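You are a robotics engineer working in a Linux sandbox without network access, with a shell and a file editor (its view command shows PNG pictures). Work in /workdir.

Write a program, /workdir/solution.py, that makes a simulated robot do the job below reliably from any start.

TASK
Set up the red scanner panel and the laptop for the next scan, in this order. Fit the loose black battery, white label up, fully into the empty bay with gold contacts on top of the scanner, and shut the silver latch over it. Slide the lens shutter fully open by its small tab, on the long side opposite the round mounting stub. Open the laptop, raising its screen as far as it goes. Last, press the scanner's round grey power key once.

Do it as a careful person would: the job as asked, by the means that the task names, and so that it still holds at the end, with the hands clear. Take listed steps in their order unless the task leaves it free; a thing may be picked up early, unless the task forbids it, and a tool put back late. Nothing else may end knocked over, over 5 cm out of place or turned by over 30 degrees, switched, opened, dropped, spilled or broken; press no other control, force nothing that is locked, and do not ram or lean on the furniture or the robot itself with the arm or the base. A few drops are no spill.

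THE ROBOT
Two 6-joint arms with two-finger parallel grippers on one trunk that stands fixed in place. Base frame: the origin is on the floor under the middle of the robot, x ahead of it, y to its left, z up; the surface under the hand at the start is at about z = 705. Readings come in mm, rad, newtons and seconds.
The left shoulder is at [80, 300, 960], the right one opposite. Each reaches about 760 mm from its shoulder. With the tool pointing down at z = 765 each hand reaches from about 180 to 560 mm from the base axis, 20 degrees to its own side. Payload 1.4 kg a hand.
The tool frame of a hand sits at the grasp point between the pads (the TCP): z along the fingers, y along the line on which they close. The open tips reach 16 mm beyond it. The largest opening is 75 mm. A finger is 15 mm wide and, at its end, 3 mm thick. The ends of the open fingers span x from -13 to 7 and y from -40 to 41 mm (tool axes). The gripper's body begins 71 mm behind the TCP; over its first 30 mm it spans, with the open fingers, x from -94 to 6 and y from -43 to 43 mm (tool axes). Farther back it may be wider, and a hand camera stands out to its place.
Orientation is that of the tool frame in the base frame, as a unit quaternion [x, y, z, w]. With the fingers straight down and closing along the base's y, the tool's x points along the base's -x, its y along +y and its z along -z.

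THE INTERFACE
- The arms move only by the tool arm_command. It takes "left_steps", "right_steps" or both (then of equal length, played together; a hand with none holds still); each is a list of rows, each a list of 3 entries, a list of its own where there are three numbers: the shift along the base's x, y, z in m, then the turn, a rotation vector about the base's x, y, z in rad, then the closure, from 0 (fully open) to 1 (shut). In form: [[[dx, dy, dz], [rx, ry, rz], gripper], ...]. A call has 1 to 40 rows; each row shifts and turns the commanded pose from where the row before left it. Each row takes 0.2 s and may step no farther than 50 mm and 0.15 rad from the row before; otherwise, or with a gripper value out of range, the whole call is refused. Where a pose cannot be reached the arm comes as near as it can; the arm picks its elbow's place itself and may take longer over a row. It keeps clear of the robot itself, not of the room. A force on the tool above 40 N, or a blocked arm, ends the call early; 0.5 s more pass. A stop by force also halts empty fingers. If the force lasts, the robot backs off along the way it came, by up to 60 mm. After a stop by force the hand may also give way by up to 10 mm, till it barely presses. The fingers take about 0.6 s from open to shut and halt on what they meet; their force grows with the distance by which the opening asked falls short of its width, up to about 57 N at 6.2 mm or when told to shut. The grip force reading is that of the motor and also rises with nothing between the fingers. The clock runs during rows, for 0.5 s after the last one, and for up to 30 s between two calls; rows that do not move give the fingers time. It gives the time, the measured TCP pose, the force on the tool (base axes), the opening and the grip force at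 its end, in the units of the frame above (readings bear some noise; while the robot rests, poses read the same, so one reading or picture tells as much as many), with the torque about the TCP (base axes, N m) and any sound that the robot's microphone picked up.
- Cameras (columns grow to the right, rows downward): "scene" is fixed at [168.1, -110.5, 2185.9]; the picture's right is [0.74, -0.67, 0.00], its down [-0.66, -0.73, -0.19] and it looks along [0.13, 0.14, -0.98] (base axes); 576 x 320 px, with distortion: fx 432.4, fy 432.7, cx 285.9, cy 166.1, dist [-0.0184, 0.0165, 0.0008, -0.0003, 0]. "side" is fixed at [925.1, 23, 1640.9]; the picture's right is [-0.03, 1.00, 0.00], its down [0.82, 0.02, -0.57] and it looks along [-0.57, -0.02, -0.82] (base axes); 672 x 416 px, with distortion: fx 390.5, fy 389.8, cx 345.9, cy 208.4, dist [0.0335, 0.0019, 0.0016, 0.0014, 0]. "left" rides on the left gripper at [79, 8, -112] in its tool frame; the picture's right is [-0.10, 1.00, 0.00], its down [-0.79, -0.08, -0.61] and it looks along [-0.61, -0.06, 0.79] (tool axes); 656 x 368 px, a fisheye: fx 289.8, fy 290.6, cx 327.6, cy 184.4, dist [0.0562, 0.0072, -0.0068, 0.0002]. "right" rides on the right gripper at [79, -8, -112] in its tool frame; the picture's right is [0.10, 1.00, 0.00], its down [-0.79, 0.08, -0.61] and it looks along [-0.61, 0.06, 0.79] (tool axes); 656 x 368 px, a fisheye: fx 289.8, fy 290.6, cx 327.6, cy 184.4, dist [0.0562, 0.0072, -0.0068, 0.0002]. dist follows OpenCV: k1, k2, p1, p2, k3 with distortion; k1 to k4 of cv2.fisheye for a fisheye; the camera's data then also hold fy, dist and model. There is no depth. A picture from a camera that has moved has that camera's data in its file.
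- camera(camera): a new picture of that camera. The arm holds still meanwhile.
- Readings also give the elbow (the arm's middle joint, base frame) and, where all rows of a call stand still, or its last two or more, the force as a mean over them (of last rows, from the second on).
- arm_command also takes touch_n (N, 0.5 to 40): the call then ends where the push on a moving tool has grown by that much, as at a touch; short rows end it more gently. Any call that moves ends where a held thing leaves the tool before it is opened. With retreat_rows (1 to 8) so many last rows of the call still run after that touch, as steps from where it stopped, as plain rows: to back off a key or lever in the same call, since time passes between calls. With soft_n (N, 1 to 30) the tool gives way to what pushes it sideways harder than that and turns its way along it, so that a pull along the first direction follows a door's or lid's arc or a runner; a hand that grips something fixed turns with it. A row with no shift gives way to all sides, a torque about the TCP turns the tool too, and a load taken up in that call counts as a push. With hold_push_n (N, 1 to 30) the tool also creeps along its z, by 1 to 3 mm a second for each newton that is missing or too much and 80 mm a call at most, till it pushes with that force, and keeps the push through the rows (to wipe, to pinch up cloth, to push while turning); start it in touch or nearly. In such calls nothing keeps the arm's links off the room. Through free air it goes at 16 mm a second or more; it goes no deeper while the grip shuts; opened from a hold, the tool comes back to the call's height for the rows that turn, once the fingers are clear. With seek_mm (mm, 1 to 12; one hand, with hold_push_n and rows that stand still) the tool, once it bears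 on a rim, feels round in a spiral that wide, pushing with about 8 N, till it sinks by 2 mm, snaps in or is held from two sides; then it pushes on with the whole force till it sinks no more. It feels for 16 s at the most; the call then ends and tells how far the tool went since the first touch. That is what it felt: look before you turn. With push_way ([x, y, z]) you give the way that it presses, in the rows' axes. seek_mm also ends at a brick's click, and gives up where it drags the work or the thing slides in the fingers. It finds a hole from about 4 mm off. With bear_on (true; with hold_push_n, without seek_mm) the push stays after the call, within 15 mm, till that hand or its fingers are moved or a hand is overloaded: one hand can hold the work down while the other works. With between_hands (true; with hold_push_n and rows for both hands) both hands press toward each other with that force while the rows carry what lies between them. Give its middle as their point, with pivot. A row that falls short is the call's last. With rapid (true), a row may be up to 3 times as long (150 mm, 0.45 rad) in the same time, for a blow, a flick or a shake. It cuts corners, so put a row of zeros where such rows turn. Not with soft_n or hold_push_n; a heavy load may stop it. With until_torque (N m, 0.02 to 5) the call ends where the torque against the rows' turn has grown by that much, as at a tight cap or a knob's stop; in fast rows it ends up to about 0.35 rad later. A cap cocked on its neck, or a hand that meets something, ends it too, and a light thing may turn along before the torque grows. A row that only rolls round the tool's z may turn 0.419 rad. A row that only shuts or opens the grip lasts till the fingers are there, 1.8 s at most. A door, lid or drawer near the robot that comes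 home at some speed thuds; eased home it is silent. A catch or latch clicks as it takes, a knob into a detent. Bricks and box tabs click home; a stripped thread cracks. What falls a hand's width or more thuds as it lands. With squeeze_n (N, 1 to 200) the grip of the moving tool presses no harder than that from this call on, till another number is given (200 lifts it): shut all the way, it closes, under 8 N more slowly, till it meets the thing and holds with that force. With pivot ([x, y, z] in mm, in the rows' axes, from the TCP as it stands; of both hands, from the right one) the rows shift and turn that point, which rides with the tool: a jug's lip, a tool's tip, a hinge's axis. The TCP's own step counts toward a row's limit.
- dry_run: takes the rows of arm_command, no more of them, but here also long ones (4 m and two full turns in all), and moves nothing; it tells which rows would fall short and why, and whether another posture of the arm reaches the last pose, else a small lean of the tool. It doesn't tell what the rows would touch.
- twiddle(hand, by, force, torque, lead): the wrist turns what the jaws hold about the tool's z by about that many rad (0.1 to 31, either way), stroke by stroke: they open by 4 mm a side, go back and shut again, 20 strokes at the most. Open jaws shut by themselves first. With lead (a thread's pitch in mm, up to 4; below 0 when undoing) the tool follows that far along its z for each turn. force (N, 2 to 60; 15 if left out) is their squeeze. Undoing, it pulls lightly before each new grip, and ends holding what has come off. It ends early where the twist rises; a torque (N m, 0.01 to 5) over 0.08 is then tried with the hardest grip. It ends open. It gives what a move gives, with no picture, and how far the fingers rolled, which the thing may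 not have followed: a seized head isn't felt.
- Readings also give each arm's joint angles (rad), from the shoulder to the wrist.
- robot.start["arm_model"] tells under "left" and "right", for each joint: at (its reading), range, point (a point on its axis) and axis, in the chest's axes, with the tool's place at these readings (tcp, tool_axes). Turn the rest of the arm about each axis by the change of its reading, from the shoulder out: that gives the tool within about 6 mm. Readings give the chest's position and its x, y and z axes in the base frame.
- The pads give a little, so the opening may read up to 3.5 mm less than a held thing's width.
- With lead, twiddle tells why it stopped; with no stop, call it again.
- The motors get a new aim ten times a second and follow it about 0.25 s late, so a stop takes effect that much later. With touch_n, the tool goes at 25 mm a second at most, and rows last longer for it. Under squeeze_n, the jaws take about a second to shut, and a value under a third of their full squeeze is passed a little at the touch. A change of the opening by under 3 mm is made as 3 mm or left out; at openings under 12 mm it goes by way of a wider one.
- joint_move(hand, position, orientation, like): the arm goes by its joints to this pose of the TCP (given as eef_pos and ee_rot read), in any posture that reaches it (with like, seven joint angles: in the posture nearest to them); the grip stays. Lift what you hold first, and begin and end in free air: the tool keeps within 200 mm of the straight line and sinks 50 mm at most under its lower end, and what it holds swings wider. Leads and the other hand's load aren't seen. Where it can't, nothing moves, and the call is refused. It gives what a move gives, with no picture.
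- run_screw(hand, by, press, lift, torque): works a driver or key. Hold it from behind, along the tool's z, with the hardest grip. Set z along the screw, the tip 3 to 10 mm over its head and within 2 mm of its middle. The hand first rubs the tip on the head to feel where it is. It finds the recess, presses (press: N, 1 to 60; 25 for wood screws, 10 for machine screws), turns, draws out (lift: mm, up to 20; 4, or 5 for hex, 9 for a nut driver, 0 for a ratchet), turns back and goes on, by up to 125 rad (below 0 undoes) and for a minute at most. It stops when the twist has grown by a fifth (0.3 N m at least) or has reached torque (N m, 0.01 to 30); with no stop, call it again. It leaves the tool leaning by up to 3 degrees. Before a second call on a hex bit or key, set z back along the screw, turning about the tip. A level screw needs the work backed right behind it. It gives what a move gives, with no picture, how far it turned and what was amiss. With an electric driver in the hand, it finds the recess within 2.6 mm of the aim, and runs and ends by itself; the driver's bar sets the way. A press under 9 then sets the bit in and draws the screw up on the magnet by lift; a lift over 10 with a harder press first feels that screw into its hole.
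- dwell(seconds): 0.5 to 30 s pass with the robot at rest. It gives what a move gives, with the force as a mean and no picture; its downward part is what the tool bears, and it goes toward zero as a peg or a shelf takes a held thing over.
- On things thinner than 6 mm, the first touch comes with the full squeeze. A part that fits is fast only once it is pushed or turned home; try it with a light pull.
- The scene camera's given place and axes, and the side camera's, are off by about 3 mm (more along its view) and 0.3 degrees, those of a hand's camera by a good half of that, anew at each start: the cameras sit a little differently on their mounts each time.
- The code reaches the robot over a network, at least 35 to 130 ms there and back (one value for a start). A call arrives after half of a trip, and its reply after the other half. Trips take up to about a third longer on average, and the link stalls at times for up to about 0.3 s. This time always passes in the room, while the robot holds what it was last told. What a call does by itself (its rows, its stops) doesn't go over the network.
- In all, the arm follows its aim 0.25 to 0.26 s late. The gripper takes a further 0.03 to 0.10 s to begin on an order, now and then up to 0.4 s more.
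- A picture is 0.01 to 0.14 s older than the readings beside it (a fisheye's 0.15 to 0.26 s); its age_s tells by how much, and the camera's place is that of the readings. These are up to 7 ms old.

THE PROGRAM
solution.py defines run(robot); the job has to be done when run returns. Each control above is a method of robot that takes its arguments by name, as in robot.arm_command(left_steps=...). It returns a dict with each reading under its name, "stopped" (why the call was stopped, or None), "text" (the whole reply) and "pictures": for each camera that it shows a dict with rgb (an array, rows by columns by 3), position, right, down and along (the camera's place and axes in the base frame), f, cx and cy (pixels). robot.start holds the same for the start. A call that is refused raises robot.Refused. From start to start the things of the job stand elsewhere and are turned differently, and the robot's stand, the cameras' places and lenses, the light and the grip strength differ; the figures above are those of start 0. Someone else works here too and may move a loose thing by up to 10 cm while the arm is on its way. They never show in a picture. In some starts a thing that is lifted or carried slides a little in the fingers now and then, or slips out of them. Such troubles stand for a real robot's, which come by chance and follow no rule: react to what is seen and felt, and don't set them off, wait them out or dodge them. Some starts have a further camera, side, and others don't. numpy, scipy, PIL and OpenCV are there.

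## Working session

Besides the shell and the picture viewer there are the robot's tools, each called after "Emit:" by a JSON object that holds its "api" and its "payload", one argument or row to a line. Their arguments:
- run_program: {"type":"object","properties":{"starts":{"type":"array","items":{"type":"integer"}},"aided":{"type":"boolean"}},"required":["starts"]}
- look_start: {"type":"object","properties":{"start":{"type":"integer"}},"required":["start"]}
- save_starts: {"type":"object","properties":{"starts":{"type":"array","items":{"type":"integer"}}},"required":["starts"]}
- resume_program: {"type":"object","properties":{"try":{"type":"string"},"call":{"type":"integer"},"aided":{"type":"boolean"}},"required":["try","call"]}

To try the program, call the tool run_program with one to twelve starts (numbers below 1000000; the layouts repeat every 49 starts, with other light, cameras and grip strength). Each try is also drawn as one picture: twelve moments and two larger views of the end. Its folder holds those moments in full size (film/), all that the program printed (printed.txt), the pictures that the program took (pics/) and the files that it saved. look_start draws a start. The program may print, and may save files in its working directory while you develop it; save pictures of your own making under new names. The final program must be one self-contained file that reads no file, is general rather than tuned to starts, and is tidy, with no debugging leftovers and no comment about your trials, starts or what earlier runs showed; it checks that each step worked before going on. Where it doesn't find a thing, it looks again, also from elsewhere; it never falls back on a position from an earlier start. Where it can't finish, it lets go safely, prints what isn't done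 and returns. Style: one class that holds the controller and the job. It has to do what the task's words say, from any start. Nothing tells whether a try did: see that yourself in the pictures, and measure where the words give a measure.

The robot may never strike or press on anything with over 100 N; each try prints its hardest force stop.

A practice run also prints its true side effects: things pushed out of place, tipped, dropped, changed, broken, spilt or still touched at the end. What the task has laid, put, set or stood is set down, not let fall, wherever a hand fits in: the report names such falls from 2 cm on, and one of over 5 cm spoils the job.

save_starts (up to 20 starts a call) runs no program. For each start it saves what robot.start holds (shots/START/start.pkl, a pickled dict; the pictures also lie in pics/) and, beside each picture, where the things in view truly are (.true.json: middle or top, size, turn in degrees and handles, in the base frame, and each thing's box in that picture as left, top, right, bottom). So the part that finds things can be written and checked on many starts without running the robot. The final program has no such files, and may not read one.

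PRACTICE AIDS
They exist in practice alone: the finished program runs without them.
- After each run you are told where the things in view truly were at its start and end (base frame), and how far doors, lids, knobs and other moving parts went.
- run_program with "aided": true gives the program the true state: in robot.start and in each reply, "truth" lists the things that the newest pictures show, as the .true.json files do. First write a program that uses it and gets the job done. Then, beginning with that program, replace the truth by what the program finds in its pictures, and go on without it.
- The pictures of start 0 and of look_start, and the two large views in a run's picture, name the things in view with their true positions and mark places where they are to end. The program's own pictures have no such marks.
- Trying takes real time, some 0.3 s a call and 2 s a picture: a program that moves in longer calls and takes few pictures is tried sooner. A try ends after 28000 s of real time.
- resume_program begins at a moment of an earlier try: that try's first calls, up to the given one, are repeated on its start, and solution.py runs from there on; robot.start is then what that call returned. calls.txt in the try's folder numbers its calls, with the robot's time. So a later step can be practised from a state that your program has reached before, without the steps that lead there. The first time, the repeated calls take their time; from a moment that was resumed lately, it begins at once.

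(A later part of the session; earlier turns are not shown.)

```bash
cd /workdir && cat src/40_motion.py src/50_find.py
```

```text
    # ----------------------------------------------------------------------- planning

    def clearance(self, hand, q, width, touch=(), moved=None):
        """The least gap between the arm at the joint angles q and all else; its tips may meet the parts in touch."""
        frames = {**self.frames(), **(moved or {})}
        arm, fingers, tips = arm_frames(hand, q), finger_balls(width), len(TIP_BALLS)
        if self.holder == hand and 'battery' not in (moved or {}):
            load = carry(inverse(frames[hand]) @ frames.pop('battery'),
                         np.column_stack(grid((-12, 12), np.linspace(-35, 35, 6), (7, 23))))
            fingers, tips = np.vstack([np.column_stack([load, np.full(len(load), 7)]), fingers]), tips + len(load)
        balls, links = np.vstack([fingers + [0, 0, 0, 1], HAND_BALLS + [0, 0, 0, 5]]), link_centres(arm)
        centres = np.concatenate([carry(arm[-1], balls[:, :3]), links[..., 2:, :]], -2)
        radii = np.concatenate([balls[:, 3], LINK_RADII[2:] + 8])
        gap = (norm(centres[..., len(balls) - 1, None, :] - links[..., :9, :]) - LINK_RADII[:9]).min(-1) - 12
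        for part, name, low, high in PARTS:
            if name in frames:
                first = tips if part in touch else 0
                distance = box_distance(carry(inverse(frames[name]), centres[..., first:, :]), low, high)
                spare = 8 * (name in RIDERS['laptop'] and not {'lid', 'base'} & set(touch))
                gap = np.minimum(gap, (distance - radii[first:]).min(-1) - spare)
        other = arm_frames(OTHER[hand], PARK if moved is not None else self.joints(OTHER[hand]))
        for centre, radius in [*zip(link_centres(other), LINK_RADII)][1::2] + [(carry(other[-1], [-10, 0, -75]), 105)]:
            gap = np.minimum(gap, norm(centres[..., len(fingers):, :] - centre).min(-1) - 45 - radius)
        return np.minimum(gap, self.trunk_gap(hand, q))

    def trunk_gap(self, hand, q):
        """The gap between the gripper and the trunk as the robot sees it, which refuses to close that gap."""
        centres = carry(forward(hand, q - self.state[SLOT[hand]]), HAND_BALLS[:, :3])
        return (box_distance(centres, *PARTS[1][2:]) - HAND_BALLS[:, 3]).min(-1) - 4

    def room_around(self, name, places):
        """The least gap between a thing, at each of the places, and all other things."""
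        frames, riders = self.frames(), self.riders(name)
        rims = [carry(inverse(frames[name]) @ frames[frame], box_rim(low, high))
                for _, frame, low, high in PARTS if frame in riders]
        points = carry(places, np.vstack(rims))
        return np.min([box_distance(carry(inverse(frames[frame]), points), low, high).min(-1)
                       for part, frame, low, high in PARTS
                       if frame in frames and frame not in riders and part != 'table'], 0)

    def joint_room(self, hand, q):
        """How far the joints are from their ends and the elbow from full stretch."""
        read = q - self.state[SLOT[hand]]
        room = np.minimum(np.minimum(read, q) - LOWER, UPPER - np.maximum(read, q))
        room[..., 2] = np.minimum(room[..., 2], 0.6 * (read[..., 2] - ELBOW_BEND - 0.2))
        return np.nan_to_num(room.min(-1), nan=-1)

    def rate(self, hand, paths, width, touch=(), moved=None, margin=0.0, loads=None):
        """A score for each path of tool poses, the other arm parked; -inf if it fails.

        It counts the joints' room, the clearance and how far the arm gives under the loads on its way.
        """
        q = backward(hand, paths)
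        room, score = self.joint_room(hand, q).min(-1), np.full(len(paths), -np.inf)
        rows, give = np.flatnonzero(room > 0.05), np.zeros(len(paths))
        if loads is not None:
            loads = np.broadcast_to(loads, q.shape[:2] + (3,))[rows]
            give[rows] = (softness(hand, q[rows], unit(loads)) * norm(loads)).max(-1)
            rows = rows[give[rows] < MOST_GIVE - 30]
        for part in np.array_split(rows, len(rows) // 300 + 1) if len(rows) else ():
            gap = self.clearance(hand, q[part], width, touch, moved or {}).min(-1) - margin
            score[part] = np.where(gap > 0, 30 * np.minimum(room[part], 0.3) + np.minimum(gap, 12), -np.inf)
        return score - give / 6 - np.maximum(give - 60, 0) / 3

    def best_path(self, paths, cost, width, hands=SIDE, **limits):
        """The hand and the index of the best of the paths, or (None, None)."""
        scores = {hand: self.rate(hand, paths, width, **limits) - cost for hand in hands}
        hand = max(scores, key=lambda h: scores[h].max() + 2 * self.is_out(h))
        return (hand, int(scores[hand].argmax())) if np.isfinite(scores[hand].max()) else (None, None)

    def is_out(self, hand):
        return np.abs(self.read_joints(hand) - PARK).max() > 0.2

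    def waypoints(self, hand, ends):
        """Joint angles by way of which the arm may go from one end to the other, the ends first."""
        poses, blend = forward(hand, ends), self.random.uniform(0, 1, (260, 1))
        nodes = [[PARK]] + [backward(hand, shift(z=up) @ poses @ shift(z=-back))
                            for up, back in zip(*grid((0, 35, 80, 150), (0, 50, 120))) if up or back]
        between = ends[0] * blend + ends[1] * (1 - blend)
        nodes.append(between[:60] + self.random.normal(-0.1, 0.4, (60, 6)))
        if self.holder == hand:
            places = forward(hand, between[60:]) @ self.held()
            places = shift(*places[:, :2, 3].T, TABLE + 120) @ turn('z', heading(places))
            places = places @ twist(self.random.normal(0, [35, 35, 30, 0.08, 0.08, 0.2], (200, 6)))
            nodes.append(backward(hand, self.holding_at(places)))
        nodes = np.vstack(nodes)
        nodes = nodes[self.joint_room(hand, nodes) > 0.03]
        return np.vstack([ends, nodes[self.clearance(hand, nodes, self.width(hand)) > 10]])

    def route(self, hand, goal, room):
        """Joint angles that lead to the goal with so much room round the arm; the battery is kept low and level."""
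        ends, width = np.array([self.joints(hand), goal]), self.width(hand)
        poses, gaps, nodes = forward(hand, ends), self.clearance(hand, ends, width), self.waypoints(hand, ends)
        length = norm((nodes[:, None] - nodes) * JOINT_LEVER) + 10
        if self.holder == hand:
            places = forward(hand, (nodes[:, None] + nodes) / 2) @ self.held()
            risk = (angle_between(places[..., :3, 2], UP) / 0.15) ** 2 + np.maximum(places[..., 2, 3] - TABLE - 120, 0) / 50
            length *= 1 + (risk.diagonal()[:, None] + 4 * risk + risk.diagonal()) / 6
        proven = set()
        while True:
            before = dijkstra(length, indices=1, return_predecessors=True)[1]
            if before[0] < 0:
                return None
            chain = [0]
            while chain[-1] != 1:
                chain.append(before[chain[-1]])
            for a, b in set(zip(chain, chain[1:])) - proven:
                q = np.linspace(nodes[a], nodes[b], int(length[a, b] / 12) + 3)
                away = norm(forward(hand, q)[:, None, :3, 3] - poses[:, :3, 3])
                wanted = np.minimum(gaps - 2.5 + 0.2 * np.maximum(away - 25, 0), room).min(1)
                if (self.clearance(hand, q, width) < wanted).any():
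                    length[a, b] = length[b, a] = 0
                    break
                proven.add((a, b))
            else:
                return nodes[chain[1:]]

    # ------------------------------------------------------------------------- moving

    def play(self, hand, path, pace=40.0, still=1, **options):
        """Commands the arm through the joint angles, pace mm a row; False if it was stopped or fell short."""
        q = spaced(hand, np.vstack([self.aim[hand], path]), pace)
        q = np.vstack([q] + [q[-1]] * still)
        poses = forward(hand, q)
        rows = [[((b - a)[:3, 3] / 1000).tolist(), rotation_between(a, b).tolist(), self.closure[hand]]
                for a, b in zip(poses, poses[1:])]
        for first in range(0, len(rows), 40):
            self.take_readings(self.robot.arm_command(**{hand + '_steps': rows[first:first + 40]}, **options))
            short = re.search(r'out of reach.*?row (\d+).*?short by ([\d.]+) mm', self.readings['text'])
            aims = q[first + 1:first + 41]
            if short:
                row = first + int(short[1])
                left = min(float(short[2]) / (norm((poses[row] - poses[row - 1])[:3, 3]) + 1e-6), 1)
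                aims = [*q[first + 1:row], q[row] + left * (q[row - 1] - q[row])]
            for aim in aims:
                self.trail[hand] = np.clip(self.trail[hand] + aim - self.aim[hand], -SLACK, SLACK)
                self.aim[hand] = aim
            if self.readings['stopped']:
                self.aim[hand], self.trail[hand] = self.read_joints(hand), np.zeros(6)
            if self.holder == hand and self.width(hand) < 20:
                self.place('battery', self.frame('battery'), [30] * 3 + [0.5] * 3)
                raise RuntimeError('the battery slipped out of the fingers')
            if short or self.readings['stopped']:
                return False
        return True

    def grip(self, hand, width, **options):
        """Opens or shuts the fingers to the width."""
        self.closure[hand] = float(np.clip(1 - width / OPEN, 0, 1))
        self.play(hand, [self.aim[hand]], still=3, **options)

    def wanted_joints(self, hand, poses):
        """The joint readings at which the tool is truly at the poses."""
        q = backward(hand, poses) - self.arm_error(hand)
        if np.isnan(q).any():
            raise RuntimeError('a pose is out of reach')
        return q

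    def aims(self, hand, poses, start=None, ahead=0.0):
        """The aims that take the tool along straight lines through the poses.

        The aim moves on by as much as the tool has to from where it is (or from start), and by the joint
        angles ahead, so sag and pressure are kept; a joint that turns back is first led through its slack.
        """
        corners, path = [self.tool(hand) if start is None else start, *poses], []
        for a, b in zip(corners, corners[1:]):
            for share in np.linspace(0, 1, int(norm((b - a)[:3, 3]) / 15) + 2)[1:]:
                path.append(a + (b - a) * share)
                path[-1][:3, :3] = Rotation.from_rotvec(share * rotation_between(a, b)).as_matrix() @ a[:3, :3]
        aims, trail = [self.aim[hand]], self.trail[hand]
        for step in np.diff(self.wanted_joints(hand, np.array([corners[0], *path])), axis=0) + ahead / len(path):
            slack = np.clip(trail + 3 * step, -SLACK, SLACK) - trail
            aims, trail = aims + [aims[-1] + slack, aims[-1] + slack + step], trail + slack
        return aims[1:]

    def move(self, hand, *poses, pace=20.0, **options):
        return self.play(hand, self.aims(hand, poses), pace, **options)

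    def give(self, hand, force):
        """By how much the joints give under a force at the fingertips."""
        return tip_slopes(hand, self.joints(hand)) @ force / STIFFNESS

    def push(self, hand, poses, ways, limit, load=0.0, beyond=0, level=False):
        """Takes the tool along the poses, and beyond, against a load in the given ways of limit newtons at most.

        The aim runs ahead by what the joints give under the load. That is raised till the thing moves, and
        the steps grow while it does. With level, the tips are also held to the height of their path.
        """
        lengths = np.concatenate([[0], np.cumsum(norm(np.diff((poses @ TIP)[:, :3, 3], axis=0)))])
        course = interp1d(lengths, np.hstack([backward(hand, poses), ways]), axis=0, fill_value='extrapolate')
        fine = course(np.arange(lengths[-1] + beyond))
        poses, ways, last = forward(hand, fine[:, :6]), fine[:, 6:], len(fine) - 1
        self.move(hand, poses[0], pace=8)
        start, ahead, reached, step, weight, stops, stuck = self.tool(hand), np.zeros(6), 0, 3, 0.0, 0, True
        soft = softness(hand, self.joints(hand), ways[0])
        for _ in range(60):
            goal, give = min(reached + step, last), self.give(hand, load * ways[reached] - weight * UP)
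            pace = max(8, 2.5 * soft) if stuck else 8 if load < 11 else 3
            moved = self.play(hand, self.aims(hand, [poses[goal]], start, give - ahead), pace)
            start, ahead, before = poses[goal], give, reached
            errors = ((self.tool(hand) - poses) @ TIP)[:, :3, 3]
            reached, blocked = norm(errors).argmin(), 'blocked' in str(self.readings['stopped'])
            soft, soft_up = softness(hand, self.joints(hand), np.array([ways[reached], UP]))
            most, stuck, stops = min(limit, MOST_GIVE / soft), reached - before < 2, stops + (not moved)
            self.note('push %d/%d of %d %.1f N soft %.1f w %.1f' % (reached, goal, last, load, soft, weight), False, hand, poses[reached])
            if reached >= last - 1 or (moved or blocked) and stuck and load > most - 0.5 or stops > 4:
                return
            if moved:
                load = np.clip(load + min((goal - reached) / soft + 1.5 * stuck, 5, 25 / soft), 0, most)
                step = np.clip(min(2 * (reached - before), last - 10 - reached), 3, 14)
                weight = np.clip(weight + 0.6 * level * errors[reached, 2] / soft_up, -5, 5)
            else:
                self.relax(hand)
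                start, ahead, step, stuck = self.tool(hand), np.zeros(6), 3, True
                load = min(load + 2, most) if blocked else 0.8 * load

    def relax(self, hand):
        """Takes the pressure off: the aim goes to where the arm is."""
        self.play(hand, [self.read_joints(hand)], 15, still=0)
        self.trail[hand] = np.zeros(6)

    def miss(self, hand, pose):
        """How far the tool's tip and its turn, taken at 60 mm, are from the pose."""
        tool = self.tool(hand)
        return max(norm(((tool - pose) @ TIP)[:3, 3]), 60 * norm(rotation_between(tool, pose)))

    def settle(self, hand, pose, within=1.0, tries=4, pace=15.0):
        """Moves the tool through free air to the pose, and again while it misses that."""
        for _ in range(tries):
            missed = self.miss(hand, pose)
            if missed > within:
                self.move(hand, pose, pace=pace)
                strained = np.abs(self.aim[hand] - self.read_joints(hand)).max() > 2 * DEG
                if strained and missed > 12 and self.miss(hand, pose) > max(12, 0.5 * missed):
                    raise RuntimeError(f'the {hand} hand has met something')

    def travel(self, hand, goal, width=None):
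        """Takes the hand through free air to a pose or to joint angles; the other hand makes room first."""
        if np.ndim(goal) == 2:
            self.park(OTHER[hand])
            goal = backward(hand, goal)
        if width is not None and width < self.width(hand) - 3:
            self.grip(hand, width)
        loaded = self.holder == hand
        for room in (26 if loaded else 18, 18, 18, 12):
            if self.trunk_gap(hand, self.joints(hand)) < 0:
                self.move(hand, shift(x=10) @ self.tool(hand))
            route = self.route(hand, goal, room)
            if route is not None and self.play(hand, route - self.arm_error(hand), 28 if loaded else 40):
                if not loaded:
                    self.aim[hand] = self.read_joints(hand) + self.trail[hand]
                if width is not None and width > self.width(hand) + 3:
                    self.grip(hand, width)
                return
        raise RuntimeError(f'the {hand} arm finds no free way')

    def park(self, hand):
        if self.is_out(hand):
            self.travel(hand, PARK + self.arm_error(hand))

    # ------------------------------------------------------------------ finding things

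    def detect(self, view, look, centre=(650, 150), radius=560, floor=TABLE, least=16, strict=0.0):
        """Searches a picture for a thing, or a face of the battery, on the floor height within radius of centre."""
        name, flat = EDGES[look]['frame'][0], [3, 3 if look == 'label' else 5, 0.5, 0.005, 0.005, 0.1]
        marks, step, yaws, spread, count, enough = {
            'scanner': (SCANNER_MARKS, 10, range(0, 360, 6), [8, 8, 1, 0, 0, 0.06], 4, 2.15),
            'laptop': (laptop_marks(self.value('lid')), 12, range(0, 360, 6), [15, 15, 1, 0, 0, 0.08], 1, 2.1),
            'label': (LABEL_MARKS, 3.5, range(0, 180, 10), flat, 4, 2.45),
            'back': (block_marks(19, 30), 3.5, range(0, 180, 10), flat, 3, 2.4),
            'flank': (block_marks(15, 38), 3.5, range(0, 180, 10), flat, 3, 2.4)}[look]
        yaws = np.array(yaws) * DEG
        if name != 'battery' and name in self.anchor:
            yaws = yaws[np.abs(wrap(yaws - heading(self.frame(name)))) < 60 * DEG]
        before, results = (self.state.copy(), self.spread.copy(), dict(self.anchor), self.holder), []
        for score, pose in self.search(view, look, marks, centre, radius, step, yaws, floor, count):
            self.place(name, pose, spread)
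            self.forget_camera_link(view, name)
            share, found, state, new_spread = self.match(view, look)
            if found >= least and score + 2 * share > enough + strict:
                results.append((score + 2 * share, (state, new_spread, dict(self.anchor), self.holder)))
            self.state, self.spread = before[0].copy(), before[1].copy()
        self.state, self.spread, self.anchor, self.holder = max(results, key=lambda r: r[0])[1] if results else before
        return bool(results)

    def forget_camera_link(self, view, name):
        """A thing that a camera has just found shares that camera's error: move the two together."""
        slot = SLOT[name]
        values, axes = np.linalg.eigh(self.spread)
        root = axes * np.sqrt(np.maximum(values, 0))
        camera, thing = self.camera_frame(view), self.frame(name)
        moved = inverse(thing) @ self.camera_frame(view, self.state + 1e-3 * root.T) @ inverse(camera) @ thing / 1e-3
        ray = carry(inverse(thing), camera[:3, 3])
        root[slot][:2] += (moved[:, :2, 3] - moved[:, 2:3, 3] * ray[:2] / ray[2]).T
        root[slot][5] += moved[:, 1, 0]
        self.spread = root @ root.T

    def inspect(self, points, towards=UP, distances=(230, 270), hands=SIDE, shun=None):
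        """A picture of the points by a hand camera, taken from about the direction towards."""
        points = np.atleast_2d(points)
        middle, turns = points.mean(0), leaning((0, 20, 40, 60, 80), 30)
        poses = np.concatenate([at(middle) @ turns @ at(-carry(CAMERA, distance * unit(np.array([0, -0.3, 1]))))
                                for distance in distances])
        eyes = carry(poses, CAMERA[:3, 3])
        right, down, _ = np.moveaxis(unit(carry(inverse(poses @ CAMERA), points)), -1, 0)
        shown = ((np.abs(right) < 0.8) & (np.abs(down) < 0.52) & (down < np.maximum(np.abs(right) - 0.25, 0))
                 & self.in_sight(eyes[:, None], points, self.frames()))
        cost = 25 * angle_between(eyes - middle, towards) + norm(eyes - middle) / 30 - 40 * shown.mean(1)
        if shun is not None:
            cost += 20 * np.exp(-norm(eyes - shun) / 60)
        best = (-np.inf, None, None)
        for hand in hands:
            way = np.nan_to_num(norm((backward(hand, poses) - self.joints(hand)) * JOINT_LEVER))
            score = self.rate(hand, poses[:, None], self.width(hand), margin=25) - cost - way / 80
            score += 6 * self.is_out(hand)
            if score.max() > best[0]:
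                best = score.max(), hand, poses[score.argmax()]
        if best[1] is None:
            raise RuntimeError('no hand can get a view')
        self.travel(*best[1:])
        return self.look(best[1])

    def survey(self):
        """Takes the hands up and out of the way, and finds the scanner and the laptop."""
        for hand in filter(self.is_out, SIDE):
            self.look(hand)
            self.move(hand, shift(z=max(995 - self.tool(hand)[2, 3], 5)) @ self.tool(hand), pace=40, still=0)
            self.play(hand, [PARK])
        for name in [name for name in ('scanner', 'laptop') if not self.see_fixed(name)]:
            if not any(self.detect(self.inspect(point, distances=(400, 450)), name, point[:2], 400) for point in LOOKOUTS):
                raise RuntimeError(f'the {name} is not to be seen')
        return True

    def see_fixed(self, name):
        """Corrects the place of the scanner or the laptop by the fixed cameras, or else searches their pictures."""
        views = [self.look(camera) for camera in self.fixed_cameras]
        if name in self.anchor and sum(self.correct(view, name, share=0.72, least=18) for view in views):
            return True
        around = (self.frame(name)[:2, 3], 200) if name in self.anchor else ()
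        return any(self.detect(view, name, *around) for view in views)

    def calibrate(self, hand):
        """Learns an arm's errors from a picture of the scanner before that arm first goes near anything."""
        if hand not in self.calibrated:
            corners = np.column_stack(grid((-45, 110), (-130, 0, 130), [75]))
            next(self.scanner_views(corners, distances=(255, 295), hands=[hand], least=35))
            self.calibrated.add(hand)

    def confirmed(self, plan):
        """Makes a plan, and makes it anew if the errors of its arm have yet to be learnt."""
        while found := plan():
            if found[0] in self.calibrated:
                return found
            self.calibrate(found[0])
        raise RuntimeError('the scanner is out of reach')

    def scanner_views(self, points, towards=UP, distances=(190, 230), hands=SIDE, least=20):
        """Pictures of points of the scanner, each from a new place, that have corrected the scanner's place."""
        eye = None
        for _ in range(4):
            scanner = self.frame('scanner')
            view = self.inspect(carry(scanner, points), scanner[:3, :3] @ towards, distances, hands, eye)
            eye = self.camera_frame(view)[:3, 3]
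            if (self.correct(view, 'scanner', share=0.68, least=least)
                    or self.detect(view, 'scanner', scanner[:2, 3], 160, least=45)):
                yield view
            else:
                self.see_fixed('scanner')
        raise RuntimeError('the scanner is not where it was seen')

    def check_scanner(self, hand):
        """Corrects the scanner's place by a hand that is about to touch it; ends the move if it is not there."""
        view = self.look(hand)
        if (not self.correct(view, 'scanner', share=0.62, least=18)
                and len(self.visible_edges(view, EDGES['scanner'], self.state)[0]) > 35):
            self.calibrated.discard(hand)
            raise RuntimeError('the scanner is not where it was seen')
        return view
```

```bash
cd /workdir && cat src/60_battery.py
```

```text
    # ------------------------------------------------------------------------ battery

    def faces(self):
        """Which face of the battery may be up: once it has been moved, it may be tipped."""
        return ['label'] if self.taken_from is None else ['label', *ROLLS]

    def see_battery(self, view, near, radius=140):
        """Finds the battery near a point; a sure match of any face goes before a doubtful one."""
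        floors = (TABLE + RED_TOP, TABLE) if near[2] > TABLE + 55 else (TABLE, TABLE + RED_TOP)
        self.face = next((face for strict in (0.25, 0) for face in self.faces() for floor in floors
                          if self.detect(view, face, near[:2], radius, floor, strict=strict)), None)
        self.orient(view)
        return self.face

    def orient(self, view):
        """Tells which way round the battery lies: by its label's bolder line, or by the notch in its back."""
        to_camera = inverse(self.camera_frame(view)) @ self.frame('battery') if self.face else None
        if self.face == 'label':
            pixels = project(view, carry(to_camera, LABEL)).reshape(24, -1, 2)
            light, shown = sample(view['planes'][LIGHT], pixels), (sample(view['free'], pixels) > 0.9).all(0)
            ink = (1 - light / (cv2.morphologyEx(light, cv2.MORPH_CLOSE, np.ones((9, 9))) + 1e-3)) * shown
            turned = ink[13:22, 4:-4].mean() > ink[2:11, 4:-4].mean() + 0.005
        elif self.face == 'flank':
            filled = sample(view['planes'][GREY], project(view, carry(to_camera, CORNERS))).reshape(2, 2, 2, 2)
            turned = np.subtract(*filled.mean((1, 3)).min(1)) > 0.04
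        else:
            return
        if turned:
            self.anchor['battery'] = self.anchor['battery'] @ turn('z', np.pi)
            signs = np.ones(len(self.state))
            signs[SLOT['battery']] = -1, -1, 1, -1, -1, 1
            self.state, self.spread = self.state * signs, self.spread * np.outer(signs, signs)

    def battery_places(self):
        """Where to look for the battery: where it was, where a fixed camera shows its like, and then all over."""
        if 'battery' in self.anchor:
            yield carry(self.frame('battery'), [0, 0, 32])
        for hand in SIDE:
            self.park(hand)
        for view in [self.look(camera) for camera in self.fixed_cameras]:
            for face in self.faces():
                if self.detect(view, face, (400, 50), 420):
                    yield carry(self.frame('battery'), [0, 0, 32])
        yield carry(self.frame('scanner'), [20, 0, 100])
        yield from LOOKOUTS

    def find_battery(self):
        eye = None
        for point in self.battery_places():
            view = self.inspect(point, distances=(215, 255) if eye is None else (255, 320), shun=eye)
            self.correct(view, 'scanner')
            if self.see_battery(view, point, 140 if eye is None else 200):
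                return
            eye = self.camera_frame(view)[:3, 3]
        raise RuntimeError('the battery is not to be seen')

    def stops(self, spot, shares=(0,)):
        """Free places for the battery on top of the scanner, and on the table by shares of the way to the laptop."""
        x, y, yaw = grid((25, 45, 70), (-100, -30, 105), np.arange(0, 360, 45) * DEG)
        yaws = heading(spot) + np.arange(0, 360, 45 if len(shares) < 2 else 20) * DEG
        way = (self.frame('laptop') @ MIDDLE['laptop'] - spot)[:2, 3]
        stops = [self.frame('scanner') @ shift(x, y, RED_TOP) @ turn('z', yaw)]
        stops += [shift(*spot[:2, 3] + share * way, TABLE) @ turn('z', yaws) for share in shares]
        stops = np.concatenate(stops)
        return stops[self.room_around('battery', stops) > (10 if self.face == 'label' else 18)]

    def plan_chain(self, goals, scores, final):
        """The hand, the grasp and the goal of the first carry of the best chain that ends where final is finite.

        The scores are those of the grasps at the battery's place and then at each of the goals.
        """
        ease = np.array([(np.minimum(row, scores[1:]) - self.grasp_cost).max((1, 2)) for row in scores])
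        choices = direct = np.minimum(ease, final)
        for _ in range(3):
            choices = np.maximum(direct, np.minimum(ease + 8, choices[1:].max(1)) - 7)
        goal = choices[0].argmax()
        carries = np.minimum(scores[0], scores[1 + goal]) - self.grasp_cost
        hand, grasp = np.unravel_index(carries.argmax(), carries.shape)
        return (list(SIDE)[hand], grasp, goals[goal]) if np.isfinite(choices[0, goal]) else None

    def plan_carry(self):
        """The next carry on the way to the bay: to the bay itself (None), or to a stop for a better grasp."""
        battery, scanner, stops = self.frame('battery'), self.frame('scanner'), []
        scores = self.grasp_scores([battery, scanner @ BAY])
        dips = scanner @ np.array([[dipped(side, 0, 5, 1)] for side in (1, -1)]) @ GRASPS
        scores[1][np.array([self.joint_room(hand, backward(hand, dips)).max(0) < 0.04 for hand in SIDE])] = -np.inf
        if not np.isfinite(scores.max((1, 2))).all():
            return None
        if (scores.min(0) - self.grasp_cost).max() < 6:
            stops = self.stops(battery)
            scores = np.concatenate([scores, self.grasp_scores(stops)])
        return self.plan_chain([None, *stops], scores, [np.inf] + [-np.inf] * len(stops))

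    def plan_stow(self, shares=()):
        """A carry that lays the battery down at any of its stops."""
        stops = self.stops(self.frame('battery'), shares)
        return self.plan_chain(stops, self.grasp_scores([self.frame('battery'), *stops]), np.inf)

    def plan_righting(self):
        """A carry toward standing a tipped battery on its end, such that it can then be taken from another side."""
        stops = self.stops(self.frame('battery'), TABLE_STOPS)
        scores = self.grasp_scores([self.frame('battery'), *stops])
        ends = np.concatenate([stops @ shift(z=42) @ turn('x', side * np.pi / 2) @ shift(z=-15) for side in (1, -1)])
        onward = self.grasp_scores(rolled(ends, ROLLS[self.face]))
        worth = np.minimum(onward, scores.max(0)).max((1, 2)) - 3 * is_up(ends)
        ends, worth = ends[worth > -np.inf], worth[worth > -np.inf]
        return self.plan_chain([*stops, *ends], np.array([*scores, *self.grasp_scores(ends)]),
                               [-np.inf] * len(stops) + list(worth))

    def grasp_scores(self, places):
        """The scores of all grasps of the battery, by place, hand and grasp."""
        scores = []
        for pose in places:
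            paths = shift(z=np.linspace(0, hover_height(pose), 3)) @ (pose @ GRASPS)[:, None]
            touch = ('battery', 'rim', 'strip', 'scanner') if is_up(pose) else ('battery',)
            scores.append([self.rate(hand, paths, GAPE, touch, {'battery': pose}, 1.0) for hand in SIDE])
        return np.array(scores)

    def follow_battery(self, view):
        """Corrects the battery's place by a hand that hovers over it; searches for it if it is not there."""
        self.correct(view, 'scanner')
        if self.face == 'end':
            self.doubt('battery', [5, 1, 5, 0.01, 0.04, 0.01])
            self.correct(view, 'back')
            return
        self.doubt('battery', [2, 2, 0 if self.face == 'label' else 2, 0, 0, 0.03])
        if self.correct(view, self.face, share=0.85 if self.face == 'label' else 0.5, least=20):
            self.orient(view)
        else:
            self.see_battery(view, self.frame('battery')[:3, 3])

    def pick(self, hand, index):
        """Takes the battery with one of the grasps; False if it is not seen where the plan took it to be."""
        self.calibrate(hand)
        planned, face, grasp = self.frame('battery'), self.face, GRASPS[index]
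        heights = (hover_height(planned), 24, 0) if face == 'label' else (hover_height(planned), 0)
        self.travel(hand, shift(z=heights[0]) @ planned @ grasp, GAPE)
        for above, below in zip(heights, heights[1:]):
            self.follow_battery(self.look(hand))
            change = inverse(planned) @ self.frame('battery')
            if self.face != face or norm(change[:2, 3]) > 15 or abs(heading(change)) > 10 * DEG:
                self.grasp_cost[norm(GRASPS[:, :3, 2] - grasp[:3, 2]) < 0.01] += 3 * (not self.face)
                self.move(hand, shift(z=heights[0] - above + 10) @ self.tool(hand))
                return False
            pose = self.frame('battery') @ grasp
            self.settle(hand, shift(z=above) @ pose, 2.5, 2)
            self.settle(hand, shift(z=below) @ pose, 1.5, 3)
        self.grip(hand, 0)
        if not (33 if face == 'label' else 24) < self.width(hand) < 42:
            raise RuntimeError('the fingers missed the battery')
        self.taken_from = self.frame('battery')
        held = inverse(self.tool(hand) @ inverse(grasp)) @ self.taken_from
        self.place('battery', self.tool(hand) @ inverse(grasp) @ shift(0, *held[1:3, 3]), [1, 2, 2, 0.03, 0.01, 0.01], hand)
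        self.move(hand, shift(z=35) @ pose)
        self.see_held(hand)
        return True

    def see_held(self, hand):
        """Measures how the battery sits in the fingers, where it may have slid, and where the scanner is."""
        view = self.look(hand)
        self.doubt('battery', [0.1, 2, 3, 0.04, 0.002, 0.002] if self.face == 'label' else [0.1, 0.4, 0.4, 0.01, 0, 0])
        if self.face == 'label' and not self.correct(view, 'label', share=0.8):
            self.doubt('battery', [0.3, 5, 5, 0.15, 0.01, 0.01])
            self.correct(view, 'label', share=0.7)
        self.doubt(hand + ' play', PLAY)
        if not self.correct(view, 'scanner', 'latch'):
            self.correct(view, 'scanner')

    def held(self):
        """The battery's pose in the tool that holds it."""
        return inverse(self.tool(self.holder)) @ self.frame('battery')

    def holding_at(self, pose):
        """The tool pose that puts the held battery at the pose."""
        return pose @ inverse(self.held())

    def let_go(self, hand):
        """Opens the fingers round the battery, which stands on something, and draws them out."""
        self.holder, pose = 'room', self.frame('battery')
        self.place('battery', pose, [2, 2, 2, 0.04, 0.04, 0.04])
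        self.relax(hand)
        self.grip(hand, GAPE)
        self.move(hand, shift(z=45) @ self.tool(hand))

    def set_down(self, hand, pose):
        """Sets the held battery down at the pose."""
        offset = inverse(self.frame('scanner')) @ pose
        self.travel(hand, self.holding_at(shift(z=35) @ pose))
        self.see_held(hand)
        pose = self.frame('scanner') @ offset if is_up(pose) else pose
        self.settle(hand, self.holding_at(shift(z=35) @ pose), 2, 1)
        self.move(hand, self.holding_at(shift(z=-12) @ pose), pace=8)
        self.let_go(hand)

    def put_aside(self, hand):
        """Sets the held battery down on the scanner or where it was taken from, whichever is handier."""
        spots = self.stops(self.taken_from)
        paths = shift(z=np.array([35, 0])) @ self.holding_at(spots)[:, None]
        way = norm((spots - self.frame('battery'))[:, :3, 3])
        index = self.best_path(paths, way / 30, GAPE, [hand], touch=('scanner', 'table'))[1]
        if index is None:
            raise RuntimeError('there is no place to set the battery down')
        self.set_down(hand, spots[index])

    def in_bay(self):
        """How far the battery is from its seat: sideways, upward and by its tilt."""
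        seat = inverse(self.frame('scanner') @ BAY) @ self.frame('battery')
        return norm(seat[:2, 3]), seat[2, 3], angle_between(seat[:3, 2], UP)

    def is_seated(self):
        """Whether the battery is seen in its seat, or near it after it was heard to snap in."""
        snapped = 'snap' in self.heard and 'pop' not in self.heard
        return np.less(self.in_bay(), (6, 7, 6 * DEG) if snapped else (3, 2.5, 3 * DEG)).all()

    def over_bay(self, *dip):
        """The tool pose that holds the battery dipped over the bay."""
        return self.holding_at(self.frame('scanner') @ dipped(*dip))

    def dip(self, hand, side):
        """Dips a corner of the battery into the bay, keeps it lightly against the walls, levels it and presses it home."""
        start, ahead = self.over_bay(side, 4, 2.5, 1), 0
        self.settle(hand, start, 3.5, 2, pace=6)
        self.note('down', False)
        for dip, force in (((-2, 2.5, 1), (4, 3.5)), ((-1, -2, 0), (3, 2.5)), ((0, -8, 0), (1, 1.5))):
            goal = self.over_bay(side, *dip)
            give = self.give(hand, self.frame('scanner')[:3, :2] @ np.multiply(force, [side, 1]))
            self.play(hand, self.aims(hand, [goal], start, give - ahead), 8, still=0)
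            start, ahead = goal, give
        self.note('in', False)
        for _ in range(2):
            if 'snap' not in self.heard and self.in_bay()[1] < 6:
                self.play(hand, [self.aim[hand] + self.give(hand, -8 * UP)], 8)
        self.relax(hand)

    def insert(self, hand):
        """Tries to set the held battery into the bay till it is seated, and lets go of it there."""
        self.travel(hand, shift(z=45) @ self.over_bay(1, 0, 0, 0))
        self.see_held(hand)
        paths = np.array([[self.over_bay(side, 0, height, 1) for height in (12, 5)] for side in (1, -1)])
        scores = np.maximum(self.rate(hand, paths, self.width(hand), ('rim', 'strip', 'post', 'bar')),
                            self.joint_room(hand, backward(hand, paths)).min(1) - 9)
        side = (1, -1)[scores.argmax()]
        for _ in range(4):
            self.settle(hand, self.over_bay(side, 0, 15, 1), 2, 2)
            self.see_held(hand)
            self.settle(hand, self.over_bay(side, 4, 11, 1), 1.5, 3)
            self.note('hover', False)
            self.heard, sag = '', self.aim[hand] - self.read_joints(hand)
            self.dip(hand, side)
            self.doubt('scanner', NUDGED)
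            self.see_held(hand)
            self.note('end', False)
            if 'snap' in self.heard or self.is_seated():
                self.let_go(hand)
                return
            self.play(hand, [self.read_joints(hand) + sag], 10, still=0)
            self.move(hand, shift(z=14) @ self.tool(hand), pace=8)
        raise RuntimeError('the battery does not go into the bay')

    def next_carry(self):
        """Plans a carry. A scanner that lies too far off is slid nearer first, with the battery on top of it."""
        if self.face != 'label':
            return self.plan_righting() if self.face in ROLLS else self.plan_stow(TABLE_STOPS)
        if not self.plan_carry():
            if is_up(self.frame('battery')):
                self.place('battery', self.frame('battery'), [2, 2, 1, 0.01, 0.01, 0.04], 'scanner')
            elif self.plan_stow():
                return self.plan_stow()
            self.bring_within_reach('scanner', self.plan_key, self.plan_shutter, self.plan_carry)
        return self.plan_carry()

    def shift_battery(self, hand, goal):
        """Sets the held battery down on its way; if it then stands on its end, it is next taken from the label's side."""
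        self.set_down(hand, goal)
        if self.face == 'end':
            self.face = None
        elif goal[2, 2] < 0.5:
            pose = rolled(self.frame('battery') @ shift(z=4 * (self.face == 'flank')), ROLLS[self.face])
            self.place('battery', pose, [2, 1, 2, 0.01, 0.04, 0.01])
            self.face = 'end'

    def fit_battery(self):
        if self.holder in SIDE:
            self.put_aside(self.holder)
        self.face = None
        for _ in range(14):
            if not self.face:
                self.find_battery()
            plan = self.next_carry()
            if not plan:
                raise RuntimeError('the battery is out of reach')
            hand, grasp, goal = plan
            if not self.pick(hand, grasp):
                continue
            if goal is not None:
                self.shift_battery(hand, goal)
                continue
            self.insert(hand)
            self.correct(self.look(hand), 'scanner', 'label')
            self.note('left', False)
            if self.is_seated():
                self.place('battery', self.frame('scanner') @ BAY, [0.5] * 3 + [0.005] * 3, 'scanner')
                return True
        return False
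```

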